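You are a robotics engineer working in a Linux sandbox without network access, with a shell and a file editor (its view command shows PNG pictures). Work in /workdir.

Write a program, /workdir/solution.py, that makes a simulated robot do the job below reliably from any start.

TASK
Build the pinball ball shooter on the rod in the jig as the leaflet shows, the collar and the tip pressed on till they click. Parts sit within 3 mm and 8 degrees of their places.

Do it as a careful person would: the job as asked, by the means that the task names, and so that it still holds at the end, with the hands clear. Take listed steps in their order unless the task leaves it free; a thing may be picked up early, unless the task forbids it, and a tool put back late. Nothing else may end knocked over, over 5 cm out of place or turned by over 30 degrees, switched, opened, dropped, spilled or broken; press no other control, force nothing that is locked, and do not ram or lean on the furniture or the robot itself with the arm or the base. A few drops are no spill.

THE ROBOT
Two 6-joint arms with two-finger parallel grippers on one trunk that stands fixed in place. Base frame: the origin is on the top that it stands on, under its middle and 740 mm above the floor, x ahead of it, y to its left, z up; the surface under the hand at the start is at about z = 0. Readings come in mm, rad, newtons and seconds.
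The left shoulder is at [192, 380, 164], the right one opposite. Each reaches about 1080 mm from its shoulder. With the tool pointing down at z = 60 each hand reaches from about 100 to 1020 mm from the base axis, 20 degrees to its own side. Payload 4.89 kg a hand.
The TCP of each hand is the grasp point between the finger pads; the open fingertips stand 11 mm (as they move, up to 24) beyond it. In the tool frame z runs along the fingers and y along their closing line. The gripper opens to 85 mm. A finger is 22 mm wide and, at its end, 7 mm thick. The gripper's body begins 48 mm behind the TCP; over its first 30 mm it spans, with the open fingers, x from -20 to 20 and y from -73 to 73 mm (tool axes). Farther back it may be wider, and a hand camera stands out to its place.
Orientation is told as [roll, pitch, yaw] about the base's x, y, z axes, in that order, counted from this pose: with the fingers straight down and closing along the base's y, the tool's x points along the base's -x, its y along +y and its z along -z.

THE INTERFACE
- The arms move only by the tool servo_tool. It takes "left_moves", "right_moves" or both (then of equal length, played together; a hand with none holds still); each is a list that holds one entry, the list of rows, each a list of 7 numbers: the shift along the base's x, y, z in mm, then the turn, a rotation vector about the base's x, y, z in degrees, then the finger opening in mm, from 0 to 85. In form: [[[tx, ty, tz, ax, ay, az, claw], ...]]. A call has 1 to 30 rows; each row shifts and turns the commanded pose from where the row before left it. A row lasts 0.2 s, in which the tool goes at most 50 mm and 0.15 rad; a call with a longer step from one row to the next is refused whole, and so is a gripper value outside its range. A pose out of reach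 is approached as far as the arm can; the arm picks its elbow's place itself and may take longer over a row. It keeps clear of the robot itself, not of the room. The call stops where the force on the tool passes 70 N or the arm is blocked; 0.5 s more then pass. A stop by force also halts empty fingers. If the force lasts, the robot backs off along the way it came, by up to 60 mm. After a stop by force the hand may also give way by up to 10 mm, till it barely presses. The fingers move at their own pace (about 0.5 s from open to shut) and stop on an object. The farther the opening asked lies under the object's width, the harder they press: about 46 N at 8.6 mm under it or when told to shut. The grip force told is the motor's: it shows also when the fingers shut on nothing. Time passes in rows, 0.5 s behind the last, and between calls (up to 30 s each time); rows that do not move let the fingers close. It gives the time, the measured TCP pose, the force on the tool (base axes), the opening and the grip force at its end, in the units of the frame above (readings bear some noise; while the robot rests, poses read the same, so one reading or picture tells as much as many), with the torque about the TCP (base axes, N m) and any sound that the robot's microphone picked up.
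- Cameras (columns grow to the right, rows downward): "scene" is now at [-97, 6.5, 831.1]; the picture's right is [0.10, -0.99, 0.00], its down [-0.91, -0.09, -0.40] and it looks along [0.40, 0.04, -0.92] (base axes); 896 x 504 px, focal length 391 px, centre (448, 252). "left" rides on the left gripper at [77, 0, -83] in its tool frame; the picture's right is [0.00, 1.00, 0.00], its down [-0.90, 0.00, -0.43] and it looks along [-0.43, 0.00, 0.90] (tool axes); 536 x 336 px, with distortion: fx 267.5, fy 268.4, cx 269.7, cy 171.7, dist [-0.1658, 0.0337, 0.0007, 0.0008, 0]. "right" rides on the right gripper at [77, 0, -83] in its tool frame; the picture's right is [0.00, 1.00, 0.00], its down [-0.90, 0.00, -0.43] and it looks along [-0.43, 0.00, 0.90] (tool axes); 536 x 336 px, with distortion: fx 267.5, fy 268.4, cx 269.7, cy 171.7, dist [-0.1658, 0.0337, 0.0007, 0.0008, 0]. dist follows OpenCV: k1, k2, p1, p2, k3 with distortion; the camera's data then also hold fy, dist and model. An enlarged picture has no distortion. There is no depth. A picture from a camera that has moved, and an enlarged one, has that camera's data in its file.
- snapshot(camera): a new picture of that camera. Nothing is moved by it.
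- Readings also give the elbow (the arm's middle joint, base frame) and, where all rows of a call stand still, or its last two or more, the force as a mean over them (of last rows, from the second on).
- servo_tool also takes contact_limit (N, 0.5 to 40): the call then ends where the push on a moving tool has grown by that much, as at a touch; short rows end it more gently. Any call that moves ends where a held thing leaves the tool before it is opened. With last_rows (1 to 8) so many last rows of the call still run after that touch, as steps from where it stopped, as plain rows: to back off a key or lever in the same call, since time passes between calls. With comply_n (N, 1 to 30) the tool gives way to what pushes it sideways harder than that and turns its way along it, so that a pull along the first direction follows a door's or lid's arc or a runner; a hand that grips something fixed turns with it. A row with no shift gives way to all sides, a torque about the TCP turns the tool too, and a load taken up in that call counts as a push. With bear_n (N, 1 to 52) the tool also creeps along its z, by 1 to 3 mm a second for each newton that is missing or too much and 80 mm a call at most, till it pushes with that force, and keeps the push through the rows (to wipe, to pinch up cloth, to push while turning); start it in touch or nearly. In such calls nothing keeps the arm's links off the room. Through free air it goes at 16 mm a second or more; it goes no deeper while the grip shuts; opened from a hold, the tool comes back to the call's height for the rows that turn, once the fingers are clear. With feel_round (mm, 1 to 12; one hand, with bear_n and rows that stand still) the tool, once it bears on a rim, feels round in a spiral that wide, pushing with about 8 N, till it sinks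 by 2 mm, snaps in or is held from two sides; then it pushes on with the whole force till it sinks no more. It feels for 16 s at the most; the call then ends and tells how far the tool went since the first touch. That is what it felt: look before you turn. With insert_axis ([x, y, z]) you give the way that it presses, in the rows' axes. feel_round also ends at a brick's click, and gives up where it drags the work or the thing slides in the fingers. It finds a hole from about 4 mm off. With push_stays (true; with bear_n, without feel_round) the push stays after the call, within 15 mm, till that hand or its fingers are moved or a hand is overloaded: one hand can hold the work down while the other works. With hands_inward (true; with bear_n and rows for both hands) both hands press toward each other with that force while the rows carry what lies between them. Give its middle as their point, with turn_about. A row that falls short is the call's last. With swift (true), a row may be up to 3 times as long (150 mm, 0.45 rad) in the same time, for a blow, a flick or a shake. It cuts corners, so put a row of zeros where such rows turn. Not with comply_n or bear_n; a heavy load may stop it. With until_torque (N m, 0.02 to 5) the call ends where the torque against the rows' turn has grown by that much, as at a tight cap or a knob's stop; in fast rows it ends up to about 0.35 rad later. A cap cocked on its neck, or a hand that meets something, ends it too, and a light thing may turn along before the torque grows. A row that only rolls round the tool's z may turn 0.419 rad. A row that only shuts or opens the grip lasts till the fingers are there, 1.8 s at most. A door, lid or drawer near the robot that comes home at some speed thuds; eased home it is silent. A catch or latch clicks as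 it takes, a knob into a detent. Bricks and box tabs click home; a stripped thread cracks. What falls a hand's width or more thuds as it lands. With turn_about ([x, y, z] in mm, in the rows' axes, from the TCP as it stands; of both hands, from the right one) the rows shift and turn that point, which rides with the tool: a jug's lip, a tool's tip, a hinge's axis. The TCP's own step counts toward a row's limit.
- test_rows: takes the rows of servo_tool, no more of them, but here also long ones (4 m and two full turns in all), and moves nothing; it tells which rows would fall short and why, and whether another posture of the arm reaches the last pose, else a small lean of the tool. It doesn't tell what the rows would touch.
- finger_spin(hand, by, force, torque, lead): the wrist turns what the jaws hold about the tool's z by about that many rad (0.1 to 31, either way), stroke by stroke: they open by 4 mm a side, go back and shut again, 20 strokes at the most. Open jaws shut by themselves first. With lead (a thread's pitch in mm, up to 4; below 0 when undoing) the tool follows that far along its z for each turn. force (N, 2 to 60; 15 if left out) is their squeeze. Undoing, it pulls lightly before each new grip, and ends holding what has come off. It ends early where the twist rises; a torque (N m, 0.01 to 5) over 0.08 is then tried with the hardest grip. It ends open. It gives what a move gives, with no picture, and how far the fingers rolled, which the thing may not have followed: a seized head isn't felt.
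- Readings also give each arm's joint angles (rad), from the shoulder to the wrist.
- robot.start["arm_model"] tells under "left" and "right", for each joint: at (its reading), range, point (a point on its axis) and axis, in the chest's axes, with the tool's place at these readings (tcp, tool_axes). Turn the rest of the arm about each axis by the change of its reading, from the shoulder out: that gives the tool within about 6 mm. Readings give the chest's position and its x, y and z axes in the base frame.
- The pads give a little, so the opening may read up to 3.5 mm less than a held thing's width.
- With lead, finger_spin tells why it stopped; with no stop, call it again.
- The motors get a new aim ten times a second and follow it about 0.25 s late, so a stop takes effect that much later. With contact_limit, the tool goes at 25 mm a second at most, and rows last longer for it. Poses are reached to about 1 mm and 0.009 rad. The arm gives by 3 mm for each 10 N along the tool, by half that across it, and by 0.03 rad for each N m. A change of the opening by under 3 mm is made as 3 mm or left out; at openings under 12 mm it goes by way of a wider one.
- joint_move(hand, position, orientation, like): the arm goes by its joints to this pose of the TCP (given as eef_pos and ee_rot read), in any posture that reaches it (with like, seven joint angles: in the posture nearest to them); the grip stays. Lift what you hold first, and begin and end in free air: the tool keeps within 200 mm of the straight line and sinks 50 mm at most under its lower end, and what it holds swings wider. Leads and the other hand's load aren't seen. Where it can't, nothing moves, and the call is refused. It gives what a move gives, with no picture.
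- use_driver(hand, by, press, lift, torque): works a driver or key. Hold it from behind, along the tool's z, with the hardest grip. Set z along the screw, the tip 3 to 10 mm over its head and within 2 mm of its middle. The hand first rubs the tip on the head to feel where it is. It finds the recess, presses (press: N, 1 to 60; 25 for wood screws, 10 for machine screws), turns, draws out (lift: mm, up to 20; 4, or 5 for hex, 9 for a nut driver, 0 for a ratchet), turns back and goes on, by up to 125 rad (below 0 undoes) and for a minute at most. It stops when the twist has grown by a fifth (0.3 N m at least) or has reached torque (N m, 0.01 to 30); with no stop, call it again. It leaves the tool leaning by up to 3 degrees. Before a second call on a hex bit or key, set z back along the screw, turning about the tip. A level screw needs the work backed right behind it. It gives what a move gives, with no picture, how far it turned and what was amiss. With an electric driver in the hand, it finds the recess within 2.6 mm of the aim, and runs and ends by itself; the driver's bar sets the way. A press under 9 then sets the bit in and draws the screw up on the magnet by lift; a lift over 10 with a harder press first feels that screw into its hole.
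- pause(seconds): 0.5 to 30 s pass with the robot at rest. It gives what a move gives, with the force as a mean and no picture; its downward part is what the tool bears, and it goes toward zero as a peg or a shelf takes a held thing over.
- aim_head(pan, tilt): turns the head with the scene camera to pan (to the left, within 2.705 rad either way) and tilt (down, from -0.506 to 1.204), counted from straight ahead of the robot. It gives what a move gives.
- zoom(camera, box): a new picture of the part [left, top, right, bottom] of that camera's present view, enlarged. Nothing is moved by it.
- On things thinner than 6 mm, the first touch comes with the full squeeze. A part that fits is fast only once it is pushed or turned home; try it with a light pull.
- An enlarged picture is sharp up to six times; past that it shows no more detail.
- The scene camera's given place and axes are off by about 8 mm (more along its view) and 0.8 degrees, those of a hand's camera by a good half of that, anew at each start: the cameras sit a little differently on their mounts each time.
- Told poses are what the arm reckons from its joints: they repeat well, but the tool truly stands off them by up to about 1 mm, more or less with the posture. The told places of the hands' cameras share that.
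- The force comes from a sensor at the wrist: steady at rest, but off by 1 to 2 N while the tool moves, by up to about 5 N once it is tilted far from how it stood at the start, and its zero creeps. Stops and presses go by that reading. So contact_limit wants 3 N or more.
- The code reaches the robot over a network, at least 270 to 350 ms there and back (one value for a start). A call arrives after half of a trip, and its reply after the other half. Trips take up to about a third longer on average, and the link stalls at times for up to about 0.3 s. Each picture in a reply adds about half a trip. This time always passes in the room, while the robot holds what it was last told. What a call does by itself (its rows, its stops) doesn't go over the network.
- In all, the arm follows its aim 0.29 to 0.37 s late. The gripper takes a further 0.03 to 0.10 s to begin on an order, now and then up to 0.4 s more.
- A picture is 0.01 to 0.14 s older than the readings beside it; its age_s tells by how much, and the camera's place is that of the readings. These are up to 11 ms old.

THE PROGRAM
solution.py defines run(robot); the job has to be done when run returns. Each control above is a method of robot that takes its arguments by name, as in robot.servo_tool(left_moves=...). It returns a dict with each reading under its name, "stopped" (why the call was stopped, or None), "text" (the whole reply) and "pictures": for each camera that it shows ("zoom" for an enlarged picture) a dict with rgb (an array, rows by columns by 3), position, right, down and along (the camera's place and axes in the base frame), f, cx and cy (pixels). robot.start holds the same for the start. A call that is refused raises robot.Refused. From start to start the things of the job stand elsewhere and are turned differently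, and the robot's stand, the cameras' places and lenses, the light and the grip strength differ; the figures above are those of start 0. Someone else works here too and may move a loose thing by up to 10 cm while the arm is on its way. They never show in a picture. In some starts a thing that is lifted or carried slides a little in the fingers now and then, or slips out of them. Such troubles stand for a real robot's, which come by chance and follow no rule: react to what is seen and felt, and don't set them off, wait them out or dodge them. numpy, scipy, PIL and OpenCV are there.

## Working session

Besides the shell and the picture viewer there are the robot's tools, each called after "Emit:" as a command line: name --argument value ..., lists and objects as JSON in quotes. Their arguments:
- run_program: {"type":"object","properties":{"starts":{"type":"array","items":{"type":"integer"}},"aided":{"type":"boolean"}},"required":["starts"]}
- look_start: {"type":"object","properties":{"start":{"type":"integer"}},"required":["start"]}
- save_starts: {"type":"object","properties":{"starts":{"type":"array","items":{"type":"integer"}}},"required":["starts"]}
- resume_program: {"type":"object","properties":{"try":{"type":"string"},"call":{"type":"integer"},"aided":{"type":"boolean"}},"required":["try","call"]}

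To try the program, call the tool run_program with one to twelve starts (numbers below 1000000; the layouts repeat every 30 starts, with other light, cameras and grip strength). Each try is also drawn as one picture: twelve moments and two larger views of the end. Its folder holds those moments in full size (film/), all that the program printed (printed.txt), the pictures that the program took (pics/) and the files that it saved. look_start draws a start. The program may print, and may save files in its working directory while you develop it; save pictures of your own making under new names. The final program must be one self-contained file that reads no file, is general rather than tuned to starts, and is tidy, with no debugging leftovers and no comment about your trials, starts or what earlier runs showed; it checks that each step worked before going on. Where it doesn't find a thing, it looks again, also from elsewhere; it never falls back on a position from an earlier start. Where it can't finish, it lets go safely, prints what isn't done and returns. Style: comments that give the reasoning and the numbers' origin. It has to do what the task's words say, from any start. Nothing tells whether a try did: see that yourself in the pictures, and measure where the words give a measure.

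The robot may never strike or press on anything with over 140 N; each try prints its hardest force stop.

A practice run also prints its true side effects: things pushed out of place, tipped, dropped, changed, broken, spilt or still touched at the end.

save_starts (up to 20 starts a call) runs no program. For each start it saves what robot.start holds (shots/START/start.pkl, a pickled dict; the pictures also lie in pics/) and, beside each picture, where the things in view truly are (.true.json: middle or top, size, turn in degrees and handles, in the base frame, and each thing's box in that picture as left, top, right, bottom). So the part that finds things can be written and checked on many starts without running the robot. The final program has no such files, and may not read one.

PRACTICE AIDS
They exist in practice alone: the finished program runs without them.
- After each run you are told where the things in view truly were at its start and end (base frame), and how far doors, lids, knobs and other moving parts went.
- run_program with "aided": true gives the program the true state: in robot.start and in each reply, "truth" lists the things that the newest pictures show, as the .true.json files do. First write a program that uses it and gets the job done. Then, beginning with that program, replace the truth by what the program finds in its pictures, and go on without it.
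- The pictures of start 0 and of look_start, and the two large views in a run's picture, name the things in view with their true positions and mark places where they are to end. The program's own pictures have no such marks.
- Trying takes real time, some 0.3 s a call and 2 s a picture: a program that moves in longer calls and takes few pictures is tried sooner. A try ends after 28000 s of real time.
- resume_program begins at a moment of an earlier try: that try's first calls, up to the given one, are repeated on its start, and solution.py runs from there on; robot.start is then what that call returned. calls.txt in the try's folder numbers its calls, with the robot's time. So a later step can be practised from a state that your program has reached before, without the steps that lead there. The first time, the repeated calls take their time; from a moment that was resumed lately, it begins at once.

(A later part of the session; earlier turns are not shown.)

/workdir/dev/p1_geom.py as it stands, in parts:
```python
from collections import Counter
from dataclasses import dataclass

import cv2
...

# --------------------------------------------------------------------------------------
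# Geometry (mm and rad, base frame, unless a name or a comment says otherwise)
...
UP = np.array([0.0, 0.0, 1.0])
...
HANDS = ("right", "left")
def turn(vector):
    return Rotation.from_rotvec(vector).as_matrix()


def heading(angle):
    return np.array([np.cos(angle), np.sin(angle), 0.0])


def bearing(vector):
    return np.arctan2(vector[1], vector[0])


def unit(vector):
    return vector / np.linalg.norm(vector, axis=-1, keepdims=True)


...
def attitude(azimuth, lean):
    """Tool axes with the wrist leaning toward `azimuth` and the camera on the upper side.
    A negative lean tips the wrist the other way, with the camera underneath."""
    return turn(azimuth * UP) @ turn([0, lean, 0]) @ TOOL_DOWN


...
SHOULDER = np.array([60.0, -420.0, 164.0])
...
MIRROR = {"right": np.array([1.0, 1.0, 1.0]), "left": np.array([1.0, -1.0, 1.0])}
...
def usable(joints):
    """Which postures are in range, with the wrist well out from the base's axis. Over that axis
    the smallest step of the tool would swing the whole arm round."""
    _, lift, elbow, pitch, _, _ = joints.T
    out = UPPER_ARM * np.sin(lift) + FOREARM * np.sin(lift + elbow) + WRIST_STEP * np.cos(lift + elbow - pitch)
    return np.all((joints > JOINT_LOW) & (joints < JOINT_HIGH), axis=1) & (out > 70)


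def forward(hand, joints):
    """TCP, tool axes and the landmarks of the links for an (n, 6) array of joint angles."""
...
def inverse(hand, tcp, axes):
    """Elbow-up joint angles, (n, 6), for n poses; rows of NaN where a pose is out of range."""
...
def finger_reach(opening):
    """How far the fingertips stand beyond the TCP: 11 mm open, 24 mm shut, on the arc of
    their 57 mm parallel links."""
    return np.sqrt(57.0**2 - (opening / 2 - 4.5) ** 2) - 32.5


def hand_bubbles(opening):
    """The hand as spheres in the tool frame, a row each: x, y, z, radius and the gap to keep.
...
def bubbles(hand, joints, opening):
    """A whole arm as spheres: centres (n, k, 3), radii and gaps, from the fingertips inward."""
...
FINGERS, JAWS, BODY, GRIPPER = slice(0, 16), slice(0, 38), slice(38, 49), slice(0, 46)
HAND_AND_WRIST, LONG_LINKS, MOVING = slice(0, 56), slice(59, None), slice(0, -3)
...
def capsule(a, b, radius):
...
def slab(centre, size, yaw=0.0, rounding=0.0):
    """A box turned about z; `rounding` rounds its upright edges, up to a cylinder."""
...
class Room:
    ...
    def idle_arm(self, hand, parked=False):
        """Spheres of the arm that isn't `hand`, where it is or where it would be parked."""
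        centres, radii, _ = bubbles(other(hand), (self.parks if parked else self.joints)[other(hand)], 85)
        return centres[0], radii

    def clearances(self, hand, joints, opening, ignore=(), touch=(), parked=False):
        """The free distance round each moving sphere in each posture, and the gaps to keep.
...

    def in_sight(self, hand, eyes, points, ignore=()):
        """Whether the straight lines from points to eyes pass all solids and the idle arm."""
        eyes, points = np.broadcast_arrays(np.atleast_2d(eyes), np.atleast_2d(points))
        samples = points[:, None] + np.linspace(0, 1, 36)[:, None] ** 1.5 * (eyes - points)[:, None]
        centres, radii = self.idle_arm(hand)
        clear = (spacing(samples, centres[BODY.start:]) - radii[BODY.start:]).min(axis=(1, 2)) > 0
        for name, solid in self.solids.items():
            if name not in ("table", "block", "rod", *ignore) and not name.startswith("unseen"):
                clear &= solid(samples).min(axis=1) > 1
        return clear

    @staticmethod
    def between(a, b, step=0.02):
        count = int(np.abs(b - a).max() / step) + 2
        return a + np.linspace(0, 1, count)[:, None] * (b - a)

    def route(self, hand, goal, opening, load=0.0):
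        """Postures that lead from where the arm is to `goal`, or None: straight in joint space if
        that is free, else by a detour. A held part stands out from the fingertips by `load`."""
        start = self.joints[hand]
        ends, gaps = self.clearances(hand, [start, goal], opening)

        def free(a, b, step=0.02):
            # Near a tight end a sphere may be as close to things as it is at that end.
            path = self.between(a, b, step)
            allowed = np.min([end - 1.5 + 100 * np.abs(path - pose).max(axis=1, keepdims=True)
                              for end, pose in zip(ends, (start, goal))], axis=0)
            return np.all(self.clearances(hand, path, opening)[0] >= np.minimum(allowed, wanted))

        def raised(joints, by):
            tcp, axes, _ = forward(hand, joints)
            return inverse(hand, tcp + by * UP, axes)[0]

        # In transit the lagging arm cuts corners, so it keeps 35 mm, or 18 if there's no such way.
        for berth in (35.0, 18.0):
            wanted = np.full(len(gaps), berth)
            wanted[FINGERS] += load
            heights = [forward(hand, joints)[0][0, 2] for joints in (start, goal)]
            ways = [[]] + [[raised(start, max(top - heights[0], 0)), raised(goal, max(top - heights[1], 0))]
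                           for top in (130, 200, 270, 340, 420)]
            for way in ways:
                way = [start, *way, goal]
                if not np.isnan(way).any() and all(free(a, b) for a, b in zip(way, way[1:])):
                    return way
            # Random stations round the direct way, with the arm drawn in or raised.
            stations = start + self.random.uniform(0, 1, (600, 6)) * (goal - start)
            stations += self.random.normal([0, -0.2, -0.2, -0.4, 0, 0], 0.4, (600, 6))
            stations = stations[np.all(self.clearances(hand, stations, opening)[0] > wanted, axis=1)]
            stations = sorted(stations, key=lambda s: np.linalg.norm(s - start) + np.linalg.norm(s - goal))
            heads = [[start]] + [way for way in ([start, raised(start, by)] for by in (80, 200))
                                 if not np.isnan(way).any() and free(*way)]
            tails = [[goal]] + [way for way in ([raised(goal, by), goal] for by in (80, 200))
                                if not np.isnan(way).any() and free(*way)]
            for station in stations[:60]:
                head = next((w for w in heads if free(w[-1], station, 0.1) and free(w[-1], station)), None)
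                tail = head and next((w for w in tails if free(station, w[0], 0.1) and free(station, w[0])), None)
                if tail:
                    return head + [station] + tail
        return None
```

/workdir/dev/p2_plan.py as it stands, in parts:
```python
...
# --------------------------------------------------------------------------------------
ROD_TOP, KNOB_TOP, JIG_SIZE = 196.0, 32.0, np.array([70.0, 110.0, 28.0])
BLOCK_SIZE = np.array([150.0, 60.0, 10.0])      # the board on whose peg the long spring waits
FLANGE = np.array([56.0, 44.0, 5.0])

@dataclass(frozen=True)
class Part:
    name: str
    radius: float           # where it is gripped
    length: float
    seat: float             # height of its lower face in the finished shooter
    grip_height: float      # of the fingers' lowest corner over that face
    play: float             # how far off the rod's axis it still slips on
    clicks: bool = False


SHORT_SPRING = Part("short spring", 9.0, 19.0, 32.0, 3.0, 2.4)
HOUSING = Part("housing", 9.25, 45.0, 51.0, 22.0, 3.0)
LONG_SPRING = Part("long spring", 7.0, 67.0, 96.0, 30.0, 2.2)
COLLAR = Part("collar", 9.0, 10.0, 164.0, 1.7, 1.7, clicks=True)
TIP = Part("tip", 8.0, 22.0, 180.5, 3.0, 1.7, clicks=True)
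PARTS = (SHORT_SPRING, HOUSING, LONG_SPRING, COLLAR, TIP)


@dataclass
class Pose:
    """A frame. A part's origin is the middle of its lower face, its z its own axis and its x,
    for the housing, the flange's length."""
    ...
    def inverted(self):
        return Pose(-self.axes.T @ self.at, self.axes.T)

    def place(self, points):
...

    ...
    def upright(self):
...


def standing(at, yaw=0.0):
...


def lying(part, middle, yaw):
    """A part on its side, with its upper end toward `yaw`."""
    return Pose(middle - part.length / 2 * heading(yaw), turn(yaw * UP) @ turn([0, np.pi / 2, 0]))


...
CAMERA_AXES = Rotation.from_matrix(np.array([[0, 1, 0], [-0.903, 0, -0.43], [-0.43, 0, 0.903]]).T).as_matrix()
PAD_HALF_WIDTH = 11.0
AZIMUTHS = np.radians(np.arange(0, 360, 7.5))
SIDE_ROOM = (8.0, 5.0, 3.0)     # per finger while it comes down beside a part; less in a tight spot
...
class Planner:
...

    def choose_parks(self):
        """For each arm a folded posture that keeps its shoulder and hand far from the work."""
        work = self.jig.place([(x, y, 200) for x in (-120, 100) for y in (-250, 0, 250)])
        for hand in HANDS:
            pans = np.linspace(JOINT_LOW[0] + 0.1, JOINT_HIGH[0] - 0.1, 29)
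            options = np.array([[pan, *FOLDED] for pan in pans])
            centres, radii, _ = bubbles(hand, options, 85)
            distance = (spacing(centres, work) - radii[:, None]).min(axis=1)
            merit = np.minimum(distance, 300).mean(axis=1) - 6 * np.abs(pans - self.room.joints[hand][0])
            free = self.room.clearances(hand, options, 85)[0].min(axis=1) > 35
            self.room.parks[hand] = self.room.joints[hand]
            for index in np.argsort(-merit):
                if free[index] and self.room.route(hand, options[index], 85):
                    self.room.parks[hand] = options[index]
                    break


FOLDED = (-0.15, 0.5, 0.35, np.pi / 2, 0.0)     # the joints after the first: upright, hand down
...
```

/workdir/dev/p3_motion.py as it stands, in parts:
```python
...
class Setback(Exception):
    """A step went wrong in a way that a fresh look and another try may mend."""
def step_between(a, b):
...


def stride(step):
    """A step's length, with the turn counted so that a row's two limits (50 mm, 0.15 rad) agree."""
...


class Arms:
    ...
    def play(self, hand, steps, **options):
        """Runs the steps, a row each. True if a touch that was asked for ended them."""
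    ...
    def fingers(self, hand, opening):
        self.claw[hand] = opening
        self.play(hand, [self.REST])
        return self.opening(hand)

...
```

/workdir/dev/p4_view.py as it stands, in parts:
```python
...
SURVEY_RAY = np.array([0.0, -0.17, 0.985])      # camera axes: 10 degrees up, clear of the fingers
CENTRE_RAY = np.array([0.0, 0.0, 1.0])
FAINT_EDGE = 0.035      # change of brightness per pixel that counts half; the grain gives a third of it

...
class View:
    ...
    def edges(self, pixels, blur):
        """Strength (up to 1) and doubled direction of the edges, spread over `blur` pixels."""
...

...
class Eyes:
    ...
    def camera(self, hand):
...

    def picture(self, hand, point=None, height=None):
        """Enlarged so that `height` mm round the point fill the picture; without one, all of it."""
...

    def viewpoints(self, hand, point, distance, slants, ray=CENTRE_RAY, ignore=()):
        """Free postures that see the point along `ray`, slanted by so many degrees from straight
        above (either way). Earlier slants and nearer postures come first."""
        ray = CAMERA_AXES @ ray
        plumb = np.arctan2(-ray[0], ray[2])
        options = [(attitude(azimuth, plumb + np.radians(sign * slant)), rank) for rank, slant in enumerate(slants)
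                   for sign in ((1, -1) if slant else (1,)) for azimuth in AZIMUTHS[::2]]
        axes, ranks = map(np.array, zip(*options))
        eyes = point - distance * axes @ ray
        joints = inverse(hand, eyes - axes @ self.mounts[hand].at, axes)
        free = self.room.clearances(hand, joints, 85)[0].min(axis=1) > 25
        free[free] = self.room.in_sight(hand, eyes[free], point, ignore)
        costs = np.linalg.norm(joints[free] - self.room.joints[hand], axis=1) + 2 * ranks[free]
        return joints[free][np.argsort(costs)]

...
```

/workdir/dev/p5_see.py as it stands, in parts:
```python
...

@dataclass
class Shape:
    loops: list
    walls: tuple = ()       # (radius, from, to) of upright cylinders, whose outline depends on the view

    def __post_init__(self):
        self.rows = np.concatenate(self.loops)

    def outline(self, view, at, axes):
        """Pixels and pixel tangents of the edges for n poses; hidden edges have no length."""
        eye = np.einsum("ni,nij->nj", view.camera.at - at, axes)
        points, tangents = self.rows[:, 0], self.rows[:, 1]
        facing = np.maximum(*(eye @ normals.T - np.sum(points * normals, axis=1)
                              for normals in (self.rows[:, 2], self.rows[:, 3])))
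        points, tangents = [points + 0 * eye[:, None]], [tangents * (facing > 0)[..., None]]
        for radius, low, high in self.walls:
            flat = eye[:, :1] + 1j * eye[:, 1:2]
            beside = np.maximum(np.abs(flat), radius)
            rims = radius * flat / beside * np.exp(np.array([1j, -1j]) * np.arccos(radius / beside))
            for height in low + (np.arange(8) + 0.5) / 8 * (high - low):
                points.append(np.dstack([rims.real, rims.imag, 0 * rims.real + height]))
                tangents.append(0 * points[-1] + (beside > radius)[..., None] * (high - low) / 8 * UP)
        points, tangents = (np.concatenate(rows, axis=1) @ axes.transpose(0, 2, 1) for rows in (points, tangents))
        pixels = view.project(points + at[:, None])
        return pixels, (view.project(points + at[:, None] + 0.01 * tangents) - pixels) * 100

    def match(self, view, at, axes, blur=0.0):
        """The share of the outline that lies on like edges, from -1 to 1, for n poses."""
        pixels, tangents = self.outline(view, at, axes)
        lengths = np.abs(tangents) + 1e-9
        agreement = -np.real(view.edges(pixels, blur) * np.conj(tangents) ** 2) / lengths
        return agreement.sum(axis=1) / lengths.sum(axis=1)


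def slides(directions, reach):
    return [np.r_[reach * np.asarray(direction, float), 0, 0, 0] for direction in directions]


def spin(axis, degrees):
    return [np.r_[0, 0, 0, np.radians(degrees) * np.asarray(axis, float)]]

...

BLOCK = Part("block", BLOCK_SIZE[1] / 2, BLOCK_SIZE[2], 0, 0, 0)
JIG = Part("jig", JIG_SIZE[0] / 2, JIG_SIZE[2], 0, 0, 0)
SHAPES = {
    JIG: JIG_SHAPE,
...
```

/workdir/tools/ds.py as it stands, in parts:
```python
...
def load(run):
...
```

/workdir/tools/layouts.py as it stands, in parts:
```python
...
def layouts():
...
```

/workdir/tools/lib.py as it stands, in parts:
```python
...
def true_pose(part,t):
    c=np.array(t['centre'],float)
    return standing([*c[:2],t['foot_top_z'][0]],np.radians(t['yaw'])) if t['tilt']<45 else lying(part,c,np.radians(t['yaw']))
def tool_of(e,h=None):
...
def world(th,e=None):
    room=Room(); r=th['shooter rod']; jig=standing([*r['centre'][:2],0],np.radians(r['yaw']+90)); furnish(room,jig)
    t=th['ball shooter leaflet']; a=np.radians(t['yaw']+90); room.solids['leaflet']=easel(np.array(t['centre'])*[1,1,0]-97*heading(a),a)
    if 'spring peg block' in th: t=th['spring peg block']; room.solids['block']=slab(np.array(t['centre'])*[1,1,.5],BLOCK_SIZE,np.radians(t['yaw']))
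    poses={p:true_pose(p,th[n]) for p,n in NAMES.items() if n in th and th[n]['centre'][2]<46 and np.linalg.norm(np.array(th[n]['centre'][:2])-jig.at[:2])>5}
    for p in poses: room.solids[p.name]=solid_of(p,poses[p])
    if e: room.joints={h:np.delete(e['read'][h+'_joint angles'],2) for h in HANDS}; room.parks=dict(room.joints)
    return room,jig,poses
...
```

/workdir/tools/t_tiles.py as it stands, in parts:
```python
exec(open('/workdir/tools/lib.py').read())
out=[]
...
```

```bash
cd /workdir && python - <<'E'
s=open('dev/p1_geom.py').read()
s=s.replace('''from collections import Counter
from dataclasses import dataclass
''','''import re
from collections import Counter
from dataclasses import dataclass
''')
a=s.index('    def in_sight('); b=s.index('    @staticmethod\n    def between')
s=s[:a]+'''    def in_sight(self, hand, joints, eyes, points, ignore=()):
        """Whether the straight lines from points to eyes pass all solids, the idle arm and the
        long links of the arm that looks (`joints`: one posture, or one for each line)."""
        eyes, points = np.broadcast_arrays(np.atleast_2d(eyes), np.atleast_2d(points))
        rays = (eyes - points)[:, None]
        own, radii, _ = bubbles(hand, joints, 85)
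        idle = self.idle_arm(hand)[0]
        clear = np.ones(len(points), bool)
        for centres, sizes in ((own[:, LONG_LINKS], radii[LONG_LINKS]), (idle[BODY.start:], radii[BODY.start:])):
            offsets = centres - points[:, None]
            shares = np.clip(np.sum(offsets * rays, axis=2) / np.sum(rays**2, axis=2), 0, 1)
            clear &= np.all(np.linalg.norm(offsets - shares[..., None] * rays, axis=2) > sizes, axis=1)
        samples = points[:, None] + np.linspace(0, 1, 36)[:, None] ** 1.5 * rays
        for name, solid in self.solids.items():
            if name not in ("table", "block", "pegs", *ignore) and not name.startswith("unseen"):
                clear &= solid(samples).min(axis=1) > 1
        return clear

'''+s[b:]
a=s.index('    def route(')
s=s[:a]+'''    def route(self, hand, goal, opening, load=0.0):
        """Postures that lead from where the arm is to `goal`, or None: straight in joint space if
        that is free, else by a detour. A held part stands out from the fingertips by `load`."""
        start = self.joints[hand]
        if not usable(goal[None])[0]:
            return None
        ends, gaps = self.clearances(hand, [start, goal], opening)
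        heights = forward(hand, [start, goal])[0][:, 2]

        def free(a, b, step=0.02):
            # Near a tight end a sphere may be as close to things as it is at that end. The hand
            # doesn't dip toward the table, where a part may have been moved.
            path = self.between(a, b, step)
            allowed = np.min([end - 1.5 + 60 * np.abs(path - pose).max(axis=1, keepdims=True)
                              for end, pose in zip(ends, (start, goal))], axis=0)
            return (forward(hand, path)[0][:, 2].min() > min(*heights, 150) - 10
                    and np.all(self.clearances(hand, path, opening)[0] >= np.minimum(allowed, wanted)))

        def shifted(joints, by):
            tcp, axes, _ = forward(hand, joints)
            return inverse(hand, tcp + by, axes)

        def exits(joints):
            """The posture itself, and the openest ones to which the hand can be drawn from it."""
            ways = [UP] + [unit(UP + slope * heading(k * np.pi / 4)) for slope in (0.4, 1.2) for k in range(8)]
            options = shifted(joints, np.array([length * way for length in (70, 180) for way in ways]))
            room = np.minimum(self.clearances(hand, options, opening)[0] - wanted, 20).min(axis=1)
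            return [joints] + [options[k] for k in np.argsort(-room, kind="stable")[:12]
                               if room[k] > 0 and free(joints, options[k])][:3]

        # In transit the lagging arm cuts corners, so it keeps 35 mm, or 18 if there's no such way.
        for berth in (35.0, 18.0):
            wanted = np.full(len(gaps), berth)
            wanted[FINGERS] += load
            ways = [[]] + [[shifted(end, max(top - height, 0) * UP)[0] for end, height in zip((start, goal), heights)]
                           for top in (130, 200, 270, 340, 420)]
            for way in ways:
                way = [start, *way, goal]
                if not np.isnan(way).any() and all(free(a, b) for a, b in zip(way, way[1:])):
                    return way
            # Random stations round the direct way, with the arm drawn in or raised.
            heads, tails = exits(start), exits(goal)
            stations = start + self.random.uniform(0, 1, (600, 6)) * (goal - start)
            stations += self.random.normal([0, -0.2, -0.2, -0.4, 0, 0], 0.4, (600, 6))
            stations = stations[np.all(self.clearances(hand, stations, opening)[0] > wanted, axis=1)]
            stations = sorted(stations, key=lambda s: np.linalg.norm(s - start) + np.linalg.norm(s - goal))
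            for station in heads[1:] + tails[1:] + stations[:50]:
                links = []
                for options in (heads, tails):
                    links += [next((end for end in options if free(end, station, 0.1) and free(end, station)), None)]
                    if links[-1] is None:
                        break
                else:
                    return [start, links[0], station, links[1], goal]
        return None
'''
open('dev/p1_geom.py','w').write(s)

s=open('dev/p2_plan.py').read()
a=s.index('@dataclass(frozen=True)'); b=s.index('@dataclass\nclass Pose')
s=s[:a]+'''@dataclass(frozen=True)
class Part:
    name: str
    radius: float               # where it is gripped
    length: float
    seat: float = 0.0           # height of its lower face in the finished shooter
    grip_height: float = 0.0    # of the fingers' lowest corner over that face
    clicks: bool = False


SHORT_SPRING = Part("short spring", 9.0, 19.0, 32.0, 3.0)
HOUSING = Part("housing", 9.25, 45.0, 51.0, 22.0)
LONG_SPRING = Part("long spring", 7.0, 67.0, 96.0, 30.0)
COLLAR = Part("collar", 9.0, 10.0, 164.0, 2.0, clicks=True)
TIP = Part("tip", 8.0, 22.0, 180.5, 3.0, clicks=True)
PARTS = (SHORT_SPRING, HOUSING, LONG_SPRING, COLLAR, TIP)
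# These two stay where they are, but they are looked for in the same way.
JIG = Part("jig", JIG_SIZE[0] / 2, JIG_SIZE[2])
BLOCK = Part("block", BLOCK_SIZE[1] / 2, BLOCK_SIZE[2])


'''+s[b:]
s=s.replace('ROD_TOP, KNOB_TOP, JIG_SIZE = 196.0, 32.0, np.array([70.0, 110.0, 28.0])','ROD_TOP = 196.0\nJIG_SIZE = np.array([70.0, 110.0, 28.0])')
a=s.index('def lying('); b=s.index('# ------',a)
s=s[:a]+'''def lying(part, ground, yaw, edge=0):
    """A part on its side over a point, with its upper end toward `yaw`. The housing then slopes,
    since it rests on one of its flange's edges."""
    slope = np.arctan2(FLANGE[edge] / 2 - part.radius, part.length - FLANGE[2]) if part is HOUSING else 0
    axes = turn(yaw * UP) @ turn([0, np.pi / 2 + slope, 0]) @ turn(edge * np.pi / 2 * UP)
    height = part.radius * np.cos(slope) + part.length / 2 * np.sin(slope)
    return Pose(ground + height * UP - part.length / 2 * axes[:, 2], axes)


def middle_of(part, pose):
    return pose.place(part.length / 2 * UP)


def ground_of(part, pose):
    """The point of its support under a resting part."""
    if pose.upright:
        return pose.at
    return middle_of(part, pose) * [1, 1, 0] + (pose.place(part.length * UP)[2] - part.radius) * UP


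def swung(part, pose, angle):
    """The part turned about the vertical through its middle."""
    axes = turn(angle * UP) @ pose.axes
    return Pose(middle_of(part, pose) - part.length / 2 * axes[:, 2], axes)


def solid_of(part, pose):
    back = pose.inverted()
    pieces = [slab(part.length / 2 * UP, [2 * part.radius] * 2 + [part.length], rounding=part.radius)]
    if part is HOUSING:
        pieces.append(slab(FLANGE[2] / 2 * UP, FLANGE + [0, 0, 4], rounding=8))
    if part is BLOCK:
        pieces = [slab(part.length / 2 * UP, BLOCK_SIZE)]
    return lambda points: np.min([piece(back.place(points)) for piece in pieces], axis=0)


def pegs_of(block):
    """The block has a peg in its middle and one 50 mm toward either this or that end."""
    pegs = [slab(block.place([x, 0, 15]), [10, 10, 12], rounding=5) for x in (-50, 0, 50)]
    return lambda points: np.min([peg(points) for peg in pegs], axis=0)


'''+s[b:]
a=s.index('@dataclass\nclass Grip'); b=s.index('    def choose_parks')
s=s[:a]+'''@dataclass
class Grip:
    hand: str
    tool: Pose          # the tool's pose as the fingers shut
    held: Pose          # the part's pose in the tool frame
    width: float        # of the part between the pads
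    opening: float      # on the way down
    cost: float
    goal: Pose = None   # the part's pose where it is to be let go, for a move across the table


def grip_poses(part, pose, to_rod):
    """Tool poses that would hold the part: a list of (pose, width, cost)."""
    found = []
    if pose.upright:
        tip = finger_reach(2 * part.radius)
        for degrees in (40, 32, 48, 24, 12, 0) if to_rod else (30, 15, 0, -15, -30, 45):
            lean = np.radians(degrees)
            # The part's axis runs through the pad's lowest corner, or its end when upright.
            x = -(PAD_HALF_WIDTH - 1) * np.clip(degrees / 40, -1, 1)
            height = part.grip_height + (PAD_HALF_WIDTH - abs(x)) * abs(np.sin(lean))
            for azimuth in AZIMUTHS:
                axes = attitude(azimuth, lean)
                found.append((Pose(pose.place(height * UP) - axes @ [x, 0, tip], axes), 2 * part.radius,
                              abs(degrees - (40 if to_rod else 30)) / 30))
        return found
    way = bearing(pose.axes[:, 2])
    # (azimuth, width, place along the axis, cost): across the body with the camera at the upper
    # end, as the rod needs it. For a mere move also the other way round, by one end only, or by
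    # the two end faces. The housing's flange leaves just the first way.
    holds = [(way + np.pi, 2 * part.radius, part.length * (0.7 if part is HOUSING else 0.5), 0.0)]
    freely = not to_rod and part is not HOUSING
    if freely:
        holds = [(way + half_turn, 2 * part.radius, part.length * share, 2 * abs(share - 0.5))
                 for half_turn in (0, np.pi) for share in (0.5, 0.25, 0.75, 0.1, 0.9)]
        holds += [(way + side * np.pi / 2, part.length, part.length / 2, 1.0) for side in (-1, 1) if part is TIP]
    for azimuth, width, along, extra in holds:
        for degrees in range(-36, 49 if freely else 13, 12):
            lean = np.radians(degrees)
            axes = attitude(azimuth, lean)
            # The lowest corner passes 2 mm over the table, and the stretch of the pad that is
            # level with the part's axis is centred on the place to be held.
            corner = np.array([-PAD_HALF_WIDTH * np.copysign(1, lean), 0, finger_reach(width)])
            depth, slope = part.radius - 2.0, max(abs(np.tan(lean)), 1e-6)
            away = min(depth / slope, (2 * PAD_HALF_WIDTH - depth * abs(np.sin(lean))) / np.cos(lean))
            shift = np.copysign(1, lean) * (away - depth * slope) / 2 * heading(azimuth)
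            found.append((Pose(pose.place(along * UP) - depth * UP + shift - axes @ corner, axes), width,
                          extra + abs(degrees - (-24 if to_rod else 0)) / 60))
    return found


def hover_height(part, pose):
    """How far over its gripping pose the hand waits: the fingertips clear the part by 25 mm."""
    return 25 + (part.length - part.grip_height if pose.upright else 2 * part.radius)


def lowest_on_rod(part, held):
    """The lowest height to which the hand can lead the part (`held` is its pose in the tool
    frame) before the rod's top comes too near the palm or the camera."""
    spheres = hand_bubbles(2 * part.radius)[BODY]
    x, y, z = held.inverted().place(spheres[:, :3]).T
    room = (spheres[:, 3] + spheres[:, 4] + 4) ** 2 - x**2 - y**2
    return max([part.seat, *(ROD_TOP - z + np.sqrt(np.abs(room)))[room > 0]])


def angles_between(axes, others):
    """The angles by which each of `axes` differs from the nearest of `others`; pi if there is none."""
    traces = np.einsum("nij,mij->nm", axes, np.reshape(others, (-1, 3, 3)))
    return np.arccos(np.clip((traces.max(axis=1, initial=-1) - 1) / 2, -1, 1))


def crowding(tools, opening):
    """A cost for nearing the arms' bases, from which the robot itself keeps up to 35 mm."""
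    spheres = hand_bubbles(opening)
    centres = np.array([tool.place(spheres[:, :3]) for tool in tools])
    gaps = [capsule(SHOULDER * mirror * [1, 1, 0], SHOULDER * mirror, 68)(centres) for mirror in MIRROR.values()]
    return np.maximum(40 - (np.minimum(*gaps) - spheres[:, 3]).min(axis=1), 0) / 15


class Planner:
    def __init__(self, room, jig, hand):
        self.room, self.jig = room, jig     # the jig's x points at the leaflet, its y along its length
        self.hand = hand                    # the one at work; the other is parked
        self.spoilt = []                    # grips that failed on the part where it rests now

    def column(self, hand, tools, rises, opening, ignore=(), touch=()):
        """Leeway (at most 3) of each tool pose when it is raised by each of `rises`."""
        at, axes = np.array([t.at for t in tools]), np.array([t.axes for t in tools])
        least = np.full(len(tools), 3.0)
        for rise in rises:
            alive = least >= 1
            if alive.any():
                joints = inverse(hand, at[alive] + rise * UP, axes[alive])
                least[alive] = np.minimum(least[alive], self.room.leeway(hand, joints, opening, ignore, touch, True))
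        return least

    def travel_cost(self, hand, tools, start=None):
        joints = inverse(hand, np.array([t.at for t in tools]), np.array([t.axes for t in tools]))
        start = self.room.joints[hand] if start is None else start
        return 0.08 * np.nan_to_num(np.linalg.norm(joints - start, axis=1), nan=99)

    def on_table(self, hand, part, pose, tools, opening):
        """Leeway of the fingers' way down beside a part that rests at `pose`."""
        height = ground_of(part, pose)[2]
        supports = ["table"] + [thing.name for thing in (BLOCK, JIG) if height > thing.length - 3]
        rises = np.linspace(0, hover_height(part, pose) + 15, 5)
        return self.column(hand, tools, rises, opening, (part.name,), supports)

    def down_the_rod(self, hand, tools, rises, opening, start=None):
        """The tool poses whose way down the rod is free, with their costs, the best first."""
        leeway = self.column(hand, tools, rises, opening, ("rod", "stack"))
        costs = self.travel_cost(hand, tools, start) + 0.4 * (3 - leeway)
        return [(tools[k], costs[k]) for k in np.argsort(costs) if leeway[k] >= 1]

    def grips(self, part, pose, to_rod):
        """The grips that the room allows, the best first. A spring or the collar on its side may
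        go on with either end up."""
        either_end = to_rod and not pose.upright and part not in (HOUSING, TIP)
        candidates = [(*found, seen_as) for seen_as in [pose, swung(part, pose, np.pi)][:1 + either_end]
                      for found in grip_poses(part, seen_as, to_rod)]
        result = []
        for hand, width in product(HANDS, {c[1] for c in candidates}):
            rest = [c for c in candidates if c[1] == width]
            spoilt = [grip.tool.axes for grip in self.spoilt if grip.hand == hand and to_rod == (grip.goal is None)]
            for tightness, side_room in enumerate(SIDE_ROOM):
                if not rest:
                    break
                tools, opening = [c[0] for c in rest], width + 2 * side_room
                leeway = self.on_table(hand, part, pose, tools, opening)
                unlike = angles_between(np.array([tool.axes for tool in tools]), spoilt)
                costs = (self.travel_cost(hand, tools) + 0.4 * (3 - leeway) + 0.5 * tightness + crowding(tools, opening)
                         + 0.8 * (hand != self.hand) + 4 * np.maximum(0.5 - unlike, 0))
                result += [Grip(hand, tool, tool.inverted() @ seen_as, width, opening, own_cost + cost)
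                           for (tool, _, own_cost, seen_as), gap, cost, angle in zip(rest, leeway, costs, unlike)
                           if gap >= 1 and angle > 0.05]
                rest = [c for c, gap in zip(rest, leeway) if -4 < gap < 1]
        return sorted(result, key=lambda grip: grip.cost)

    def onto_rod(self, hand, part, held, start=None):
        """Tool poses, with their costs, that put the held part's lower face at the rod's top."""
        along_jig = bearing(self.jig.axes[:, 1])
        spins = [along_jig, along_jig + np.pi] if part is HOUSING else AZIMUTHS
        tools = [standing(self.jig.place(ROD_TOP * UP), spin) @ held.inverted() for spin in spins]
        rises = np.linspace(45, lowest_on_rod(part, held) - ROD_TOP, 5)
        return self.down_the_rod(hand, tools, rises, 2 * part.radius + 16, start)

    def straight_to_rod(self, part, pose, most_fall):
        best, tried = None, Counter()
        for grip in self.grips(part, pose, True):
            kind = (grip.hand, round(grip.held.axes[2, 2], 2))
            if best and grip.cost > best.cost:
                break
            # Round parts in the same hold have the same ways onto the rod, so two tries tell.
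            if lowest_on_rod(part, grip.held) - part.seat > most_fall or tried[kind] >= (12 if part is HOUSING else 2):
                continue
            tried[kind] += 1
            ways = self.onto_rod(grip.hand, part, grip.held, inverse(grip.hand, grip.tool.at, grip.tool.axes)[0])
            if ways and (best is None or grip.cost + ways[0][1] < best.cost):
                grip.cost += ways[0][1]
                best = grip
        return best

    def by_way_of_table(self, part, pose, most_fall):
        """A grip with which the part is first moved to an open spot, from where it can go on."""
        grips = self.grips(part, pose, False)[:30]
        ground = ground_of(part, pose)
        spots = self.jig.place([(x, y, 0) for x in range(-160, 101, 40) for y in range(-320, 321, 40)])
        free = np.min([solid(spots + z * UP) for name, solid in self.room.solids.items()
                       for z in (10, 90) if name not in ("table", part.name)], axis=0)
        spots, free = spots[free > 55], free[free > 55]
        order = np.argsort(np.linalg.norm(spots - ground, axis=1) - 3 * np.minimum(free, 110))
        for spot, spin in product(spots[order[:30]], np.radians([0, 45, -45, 90, -90, 135, -135, 180])):
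            goal = swung(part, pose, spin).shifted(spot - ground)
            for hand in dict.fromkeys(grip.hand for grip in grips):
                own = [grip for grip in grips if grip.hand == hand]
                tools = [goal @ grip.held.inverted() for grip in own]
                fine = (self.on_table(hand, part, goal, tools, 40) >= 1.5) & (crowding(tools, 40) == 0)
                if fine.any() and own[np.argmax(fine)].cost < grips[0].cost + 1:
                    onward = self.straight_to_rod(part, goal, most_fall)
                    if onward and onward.cost < 2:
                        return replace(own[np.argmax(fine)], goal=goal)
        return None

    def plan(self, part, pose):
        """A spring may slide the last 60 mm by itself, which is less than a hand's width. Only
        if no move across the table helps is a longer slide accepted."""
        return (self.straight_to_rod(part, pose, 60) or self.by_way_of_table(part, pose, 60)
                or self.straight_to_rod(part, pose, ROD_TOP))

'''+s[b:]
open('dev/p2_plan.py','w').write(s)
s=open('dev/p1_geom.py').read().replace('from dataclasses import dataclass\n','from dataclasses import dataclass, replace\nfrom itertools import product\n'); open('dev/p1_geom.py','w').write(s)

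s=open('dev/p3_motion.py').read()
a=s.index('    def go(')
s=s[:a]+'''    def would_reach(self, hand, way, goals):
        """Asks the robot, which has its own rules for keeping clear of itself, whether it would
        get to the last of the poses `way` and on to each of `goals`."""
        way = way[::-(len(way) // 24 + 1)][::-1]
        poses = [self.tool(hand), *way, *goals]
        rows = [[*map(float, step_between(a, b)), float(self.claw[hand])] for a, b in zip(poses, poses[1:])]
        try:
            text = self.robot.test_rows(**{f"{hand}_moves": [rows]})["text"]
        except self.robot.Refused:
            return False
        short = re.findall(r"\\d+", text.partition("fall short:")[2].partition("(")[0])
        return all(int(row) < len(way) for row in short)

    def go(self, hand, goal, load=0.0, then=()):
        """To a posture, round whatever is in the way; slowly where things are near. False, with
        nothing moved, if there is no way there and on to the tool poses `then`."""
        way = self.room.route(hand, goal, self.opening(hand), load)
        if way is None:
            return False
        stations, steps = [self.tool(hand)], []
        for a, b in zip(way, way[1:]):
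            path = self.room.between(a, b, 0.008)
            poses = [Pose(*pose) for pose in zip(*forward(hand, path)[:2])]
            paces = np.clip(self.room.clearances(hand, path, self.opening(hand))[0].min(axis=1), 20, 45)
            for pose, after, pace in zip(poses, poses[1:] + [None], paces):
                if after is None or stride(step_between(stations[-1], after)) > pace:
                    steps.append(step_between(stations[-1], pose))
                    stations.append(pose)
            steps.append(self.REST)
        if not self.would_reach(hand, stations[1:], then):
            return False
        self.play(hand, steps)
        if self.short_of(hand, stations[-1]) > 15:
            raise Setback("the arm didn't get where it was sent")
        return True

    def reach(self, hand, tool, load=0.0, then=()):
        return self.go(hand, inverse(hand, tool.at, tool.axes)[0], load, then)

    def short_of(self, hand, tool):
        return stride(step_between(self.tool(hand), tool))
'''
open('dev/p3_motion.py','w').write(s)

s=open('dev/p4_view.py').read()
a=s.index('    def viewpoints(')
s=s[:a]+'''    def viewpoints(self, hand, point, distance, slants, ray, ignore, unlike):
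        """Free postures that see the point along `ray`, slanted by so many degrees from straight
        above (either way). Those come first that are turned well away from the views `unlike`,
        then those of the earlier slants, then the nearer ones."""
        ray = CAMERA_AXES @ ray
        plumb = np.arctan2(-ray[0], ray[2])
        options = [(attitude(azimuth, plumb + np.radians(sign * slant)), rank) for rank, slant in enumerate(slants)
                   for sign in ((1, -1) if slant else (1,)) for azimuth in AZIMUTHS[::2]]
        axes, ranks = map(np.array, zip(*options))
        eyes = point - distance * axes @ ray
        joints = inverse(hand, eyes - axes @ self.mounts[hand].at, axes)
        free = self.room.clearances(hand, joints, 85)[0].min(axis=1) > 25
        free[free] = self.room.in_sight(hand, joints[free], eyes[free], point, ignore)
        costs = (np.linalg.norm(joints - self.room.joints[hand], axis=1) + 2 * ranks
                 + 12 * np.maximum(1.5 - angles_between(axes, [view.tool.axes for view in unlike]), 0))
        return joints[free][np.argsort(costs[free])]

    def look(self, hand, point, height, distance, slants, ray=SURVEY_RAY, ignore=(), unlike=()):
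        """A picture of the point from the best viewpoint in reach, or None if there is none."""
        for posture in self.viewpoints(hand, point, distance, slants, ray, ignore, unlike)[:6]:
            if self.arms.go(hand, posture):
                self.arms.fingers(hand, 85)
                return self.picture(hand, point, height)
        return None
'''
s=s.replace('''CENTRE_RAY = np.array([0.0, 0.0, 1.0])
''','''GRIP_RAY = np.array([0.0, 0.216, 0.976])        # between the fingers, as a held part is seen
''')
open('dev/p4_view.py','w').write(s)
s=open('dev/p3_motion.py').read()
s=s.replace('''        self.claw[hand] = opening
        self.play(hand, [self.REST])
        return self.opening(hand)''','''        if opening != self.claw[hand] or abs(opening - self.opening(hand)) > 3:
            self.claw[hand] = opening
            self.play(hand, [self.REST])
        return self.opening(hand)''')
open('dev/p3_motion.py','w').write(s)

s=open('dev/p5_see.py').read()
s=s.replace('BLOCK = Part("block", BLOCK_SIZE[1] / 2, BLOCK_SIZE[2], 0, 0, 0)\nJIG = Part("jig", JIG_SIZE[0] / 2, JIG_SIZE[2], 0, 0, 0)\n','')
open('dev/p5_see.py','w').write(s)
s=open('tools/lib.py').read().replace("lying(part,c,np.radians(t['yaw']))","lying(part,c-part.radius*UP,np.radians(t['yaw']))").replace("room.solids['block']=slab(np.array(t['centre'])*[1,1,.5],BLOCK_SIZE,np.radians(t['yaw']))","b=standing(np.array(t['centre'])*[1,1,0],np.radians(t['yaw'])); room.solids['block']=solid_of(BLOCK,b); room.solids['pegs']=pegs_of(b)")
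open('tools/lib.py','w').write(s)
E
cat > tools/t_plan.py <<'E'
exec(open('/workdir/tools/lib.py').read())
for s,th in layouts().items():
    if len(sys.argv)>1 and str(s) not in sys.argv[1:] or s==21: continue
    room,jig,poses=world(th); d=pickle.load(open(f'/workdir/shots/{s}/start.pkl','rb'))
    room.joints={h:np.array([d[h+'_joint angles'][0],*FOLDED]) for h in HANDS}
    hand=min(HANDS,key=lambda h:abs(np.linalg.norm(SHOULDER*MIRROR[h]-jig.at)-560))
    pl=Planner(room,jig,hand); t0=time.time(); pl.choose_parks(); room.joints=dict(room.parks)
    o=f"{s:2d}"
    for p,pose in poses.items():
        g=pl.plan(p,pose); o+=' | '+p.name[:3]+' '
        if g is None: o+='NONE'
        else:
            pl.hand=g.hand
            o+=f"{g.hand[0]} {np.degrees(np.arcsin(g.tool.axes[2,0])):.0f} o{g.opening-g.width:.0f} c{g.cost:.1f}"+(f' MOVE w{g.width:.0f} {np.linalg.norm(g.goal.at-pose.at):.0f}' if g.goal else f' f{lowest_on_rod(p,g.held)-p.seat:.0f}')
            t=g.tool.shifted(hover_height(p,pose)*UP); w=room.route(g.hand,inverse(g.hand,t.at,t.axes)[0],g.opening)
            if w is None: o+=' NOROUTE'
        del room.solids[p.name]
        if g and not g.goal:
            t=g.tool.shifted((hover_height(p,pose)+15)*UP); room.joints[g.hand]=inverse(g.hand,t.at,t.axes)[0]; t=pl.onto_rod(g.hand,p,g.held)[0][0].shifted(45*UP)
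            if room.route(g.hand,inverse(g.hand,t.at,t.axes)[0],g.width,30) is None: o+=' NOCARRY'
            room.joints=dict(room.parks)
        if p is HOUSING: room.solids['stack']=solid_of(HOUSING,standing(jig.place(51*UP),bearing(jig.axes[:,1])))
    print(o,f'{time.time()-t0:.0f}s',flush=True)
E
export OMP_NUM_THREADS=1; (python tools/t_plan.py $(seq 0 14) > /tmp/a.txt 2>&1 & python tools/t_plan.py $(seq 15 29) > /tmp/b.txt 2>&1; wait); cat /tmp/a.txt /tmp/b.txt
```

```text
 0 | sho r 32 o16 c0.8 f35 | hou r 40 o16 c0.3 f0 | lon r 40 o16 c0.2 f0 | col r 32 o16 c0.6 f0 | tip r 0 o16 c1.2 MOVE w22 94 2s
 1 | sho r 40 o16 c0.4 f37 | hou r 40 o16 c0.8 f0 | lon r 32 o16 c0.7 f0 | col r 40 o16 c0.3 f0 | tip r -24 o16 c0.6 f0 3s
 2 | hou r 40 o16 c0.2 f0 | lon r 24 o16 c0.9 f0 | col r 40 o16 c0.2 f0 | tip r -12 o16 c1.9 MOVE w22 95 3s
 3 | sho l 40 o16 c1.2 f37 | hou l 40 o16 c0.4 f0 | lon l 40 o16 c0.3 f0 | col l 40 o16 c0.4 f0 | tip l 24 o16 c1.7 MOVE w16 153 3s
 4 | sho r 40 o16 c0.2 f37 | hou r 40 o16 c0.3 f0 | lon r 40 o16 c0.3 f0 | col r 40 o16 c0.2 f0 | tip r -24 o16 c0.5 f0 2s
 5 | sho r 40 o16 c0.3 f37 | hou r 40 o16 c0.3 f0 | lon r 40 o16 c0.2 f0 | col r 40 o16 c0.3 f0 | tip r -24 o16 c0.5 f0 2s
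 6 | sho r 32 o16 c0.9 f35 | hou r 40 o16 c0.2 f0 | lon r 40 o16 c0.2 f0 | col r 40 o16 c0.3 f0 | tip r 12 o16 c1.4 f0 2s
 7 | sho r 40 o16 c0.5 f37 | hou r 40 o16 c0.3 f0 | lon r 40 o16 c0.3 f0 | col r 32 o16 c0.9 f0 | tip r -12 o16 c0.6 f0 2s
 8 | sho r 40 o16 c0.5 f37 | hou r 40 o16 c0.2 f0 | lon r 40 o16 c0.2 f0 | col l 40 o16 c1.2 f0 | tip l -24 o16 c0.5 f0 3s
 9 | sho r 40 o16 c0.2 f37 | hou r 40 o16 c0.2 f0 NOROUTE | lon r 40 o16 c0.2 f0 | col r 32 o16 c0.5 f0 | tip r -12 o16 c0.8 f0 4s
10 | sho r 40 o16 c0.2 f37 | hou r 40 o16 c0.3 f0 | col r 24 o16 c1.1 f0 | tip r -24 o16 c0.4 f0 1s
11 | sho r 40 o16 c0.2 f37 | hou r 40 o16 c0.3 f0 | col r 40 o16 c0.3 f0 | tip r -24 o16 c0.4 f0 3s
12 | sho r 24 o16 c0.9 f32 | hou r 40 o16 c0.3 f0 | lon r 32 o16 c0.6 f0 | col r 32 o16 c0.5 f0 | tip l 0 o16 c2.1 f0 3s
13 | sho r 40 o16 c0.2 f37 | hou r 40 o16 c0.3 f0 | lon r 40 o16 c0.2 f0 | col r 40 o16 c0.2 f0 | tip r -12 o6 c2.5 f0 2s
14 | sho r 32 o16 c0.7 f35 | hou r 40 o16 c0.3 f0 | lon r 40 o16 c0.2 f0 | col r 40 o16 c0.2 f0 | tip r -12 o16 c1.5 MOVE w22 99 2s
15 | sho r 32 o16 c0.8 f35 | hou r 40 o16 c0.2 f0 | lon r 32 o16 c0.5 f0 | col r 40 o16 c0.2 f0 | tip r 0 o16 c1.6 f0 4s
16 | sho r 40 o16 c0.4 f37 | hou r 32 o16 c0.7 f0 | lon r 32 o16 c0.5 f0 | col r 40 o16 c0.2 f0 | tip r 24 o16 c0.8 MOVE w16 104 3s
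17 | sho r 40 o16 c0.3 f37 | hou r 40 o16 c0.3 f0 | col r 40 o16 c0.2 f0 | tip r -24 o16 c0.4 f0 2s
18 | sho r 40 o16 c0.2 f37 | hou r 40 o16 c0.3 f0 | lon r 40 o16 c0.5 f0 | col r 40 o16 c0.8 f0 | tip r -24 o16 c0.4 f0 2s
19 | sho r 40 o16 c0.2 f37 | hou r 40 o16 c0.3 f0 | lon r 40 o16 c0.3 f0 | col r 40 o16 c0.4 f0 | tip r -24 o16 c0.7 f0 2s
20 | sho l 40 o16 c1.1 f37 | hou l 40 o16 c0.2 f0 | lon l 40 o16 c0.3 f0 | col l 40 o16 c0.2 f0 | tip l 12 o16 c1.0 f0 3s
22 | sho r 40 o16 c0.8 f37 | hou r 40 o16 c0.3 f0 | lon r 40 o16 c0.2 f0 | col r 32 o16 c0.6 f0 | tip r -24 o16 c0.5 f0 2s
23 | sho r 40 o16 c0.2 f37 | hou r 40 o16 c0.2 f0 | col r 40 o16 c0.2 f0 | tip r -24 o16 c0.4 f0 2s
24 | sho r 24 o16 c0.8 f32 | hou r 40 o16 c0.2 f0 | lon r 40 o16 c0.2 f0 | col r 40 o16 c0.5 f0 | tip r -12 o16 c0.9 f0 4s
25 | sho r 24 o16 c0.9 f32 | hou r 40 o16 c0.3 f0 | lon r 40 o16 c0.2 f0 | col r 40 o16 c0.4 f0 | tip l 0 o16 c1.6 f0 3s
26 | sho r 40 o16 c0.2 f37 | hou r 40 o16 c0.2 f0 | lon r 40 o16 c0.2 f0 | col r 32 o16 c0.6 f0 | tip r 12 o16 c1.4 MOVE w22 139 2s
27 | sho r 32 o16 c0.6 f35 | hou r 40 o16 c0.3 f0 | lon r 40 o16 c1.4 f0 | col r 40 o16 c0.3 f0 | tip r 0 o16 c0.5 MOVE w16 52 2s
28 | sho r 32 o16 c0.5 f35 | hou r 40 o16 c0.2 f0 | lon r 24 o16 c0.8 f0 | col r 40 o16 c1.1 f0 | tip r 0 o16 c1.2 f0 3s
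29 | sho l 40 o16 c1.2 f37 | hou l 40 o16 c0.5 f0 | lon l 40 o16 c0.3 f0 | col l 40 o16 c0.4 f0 3s
```

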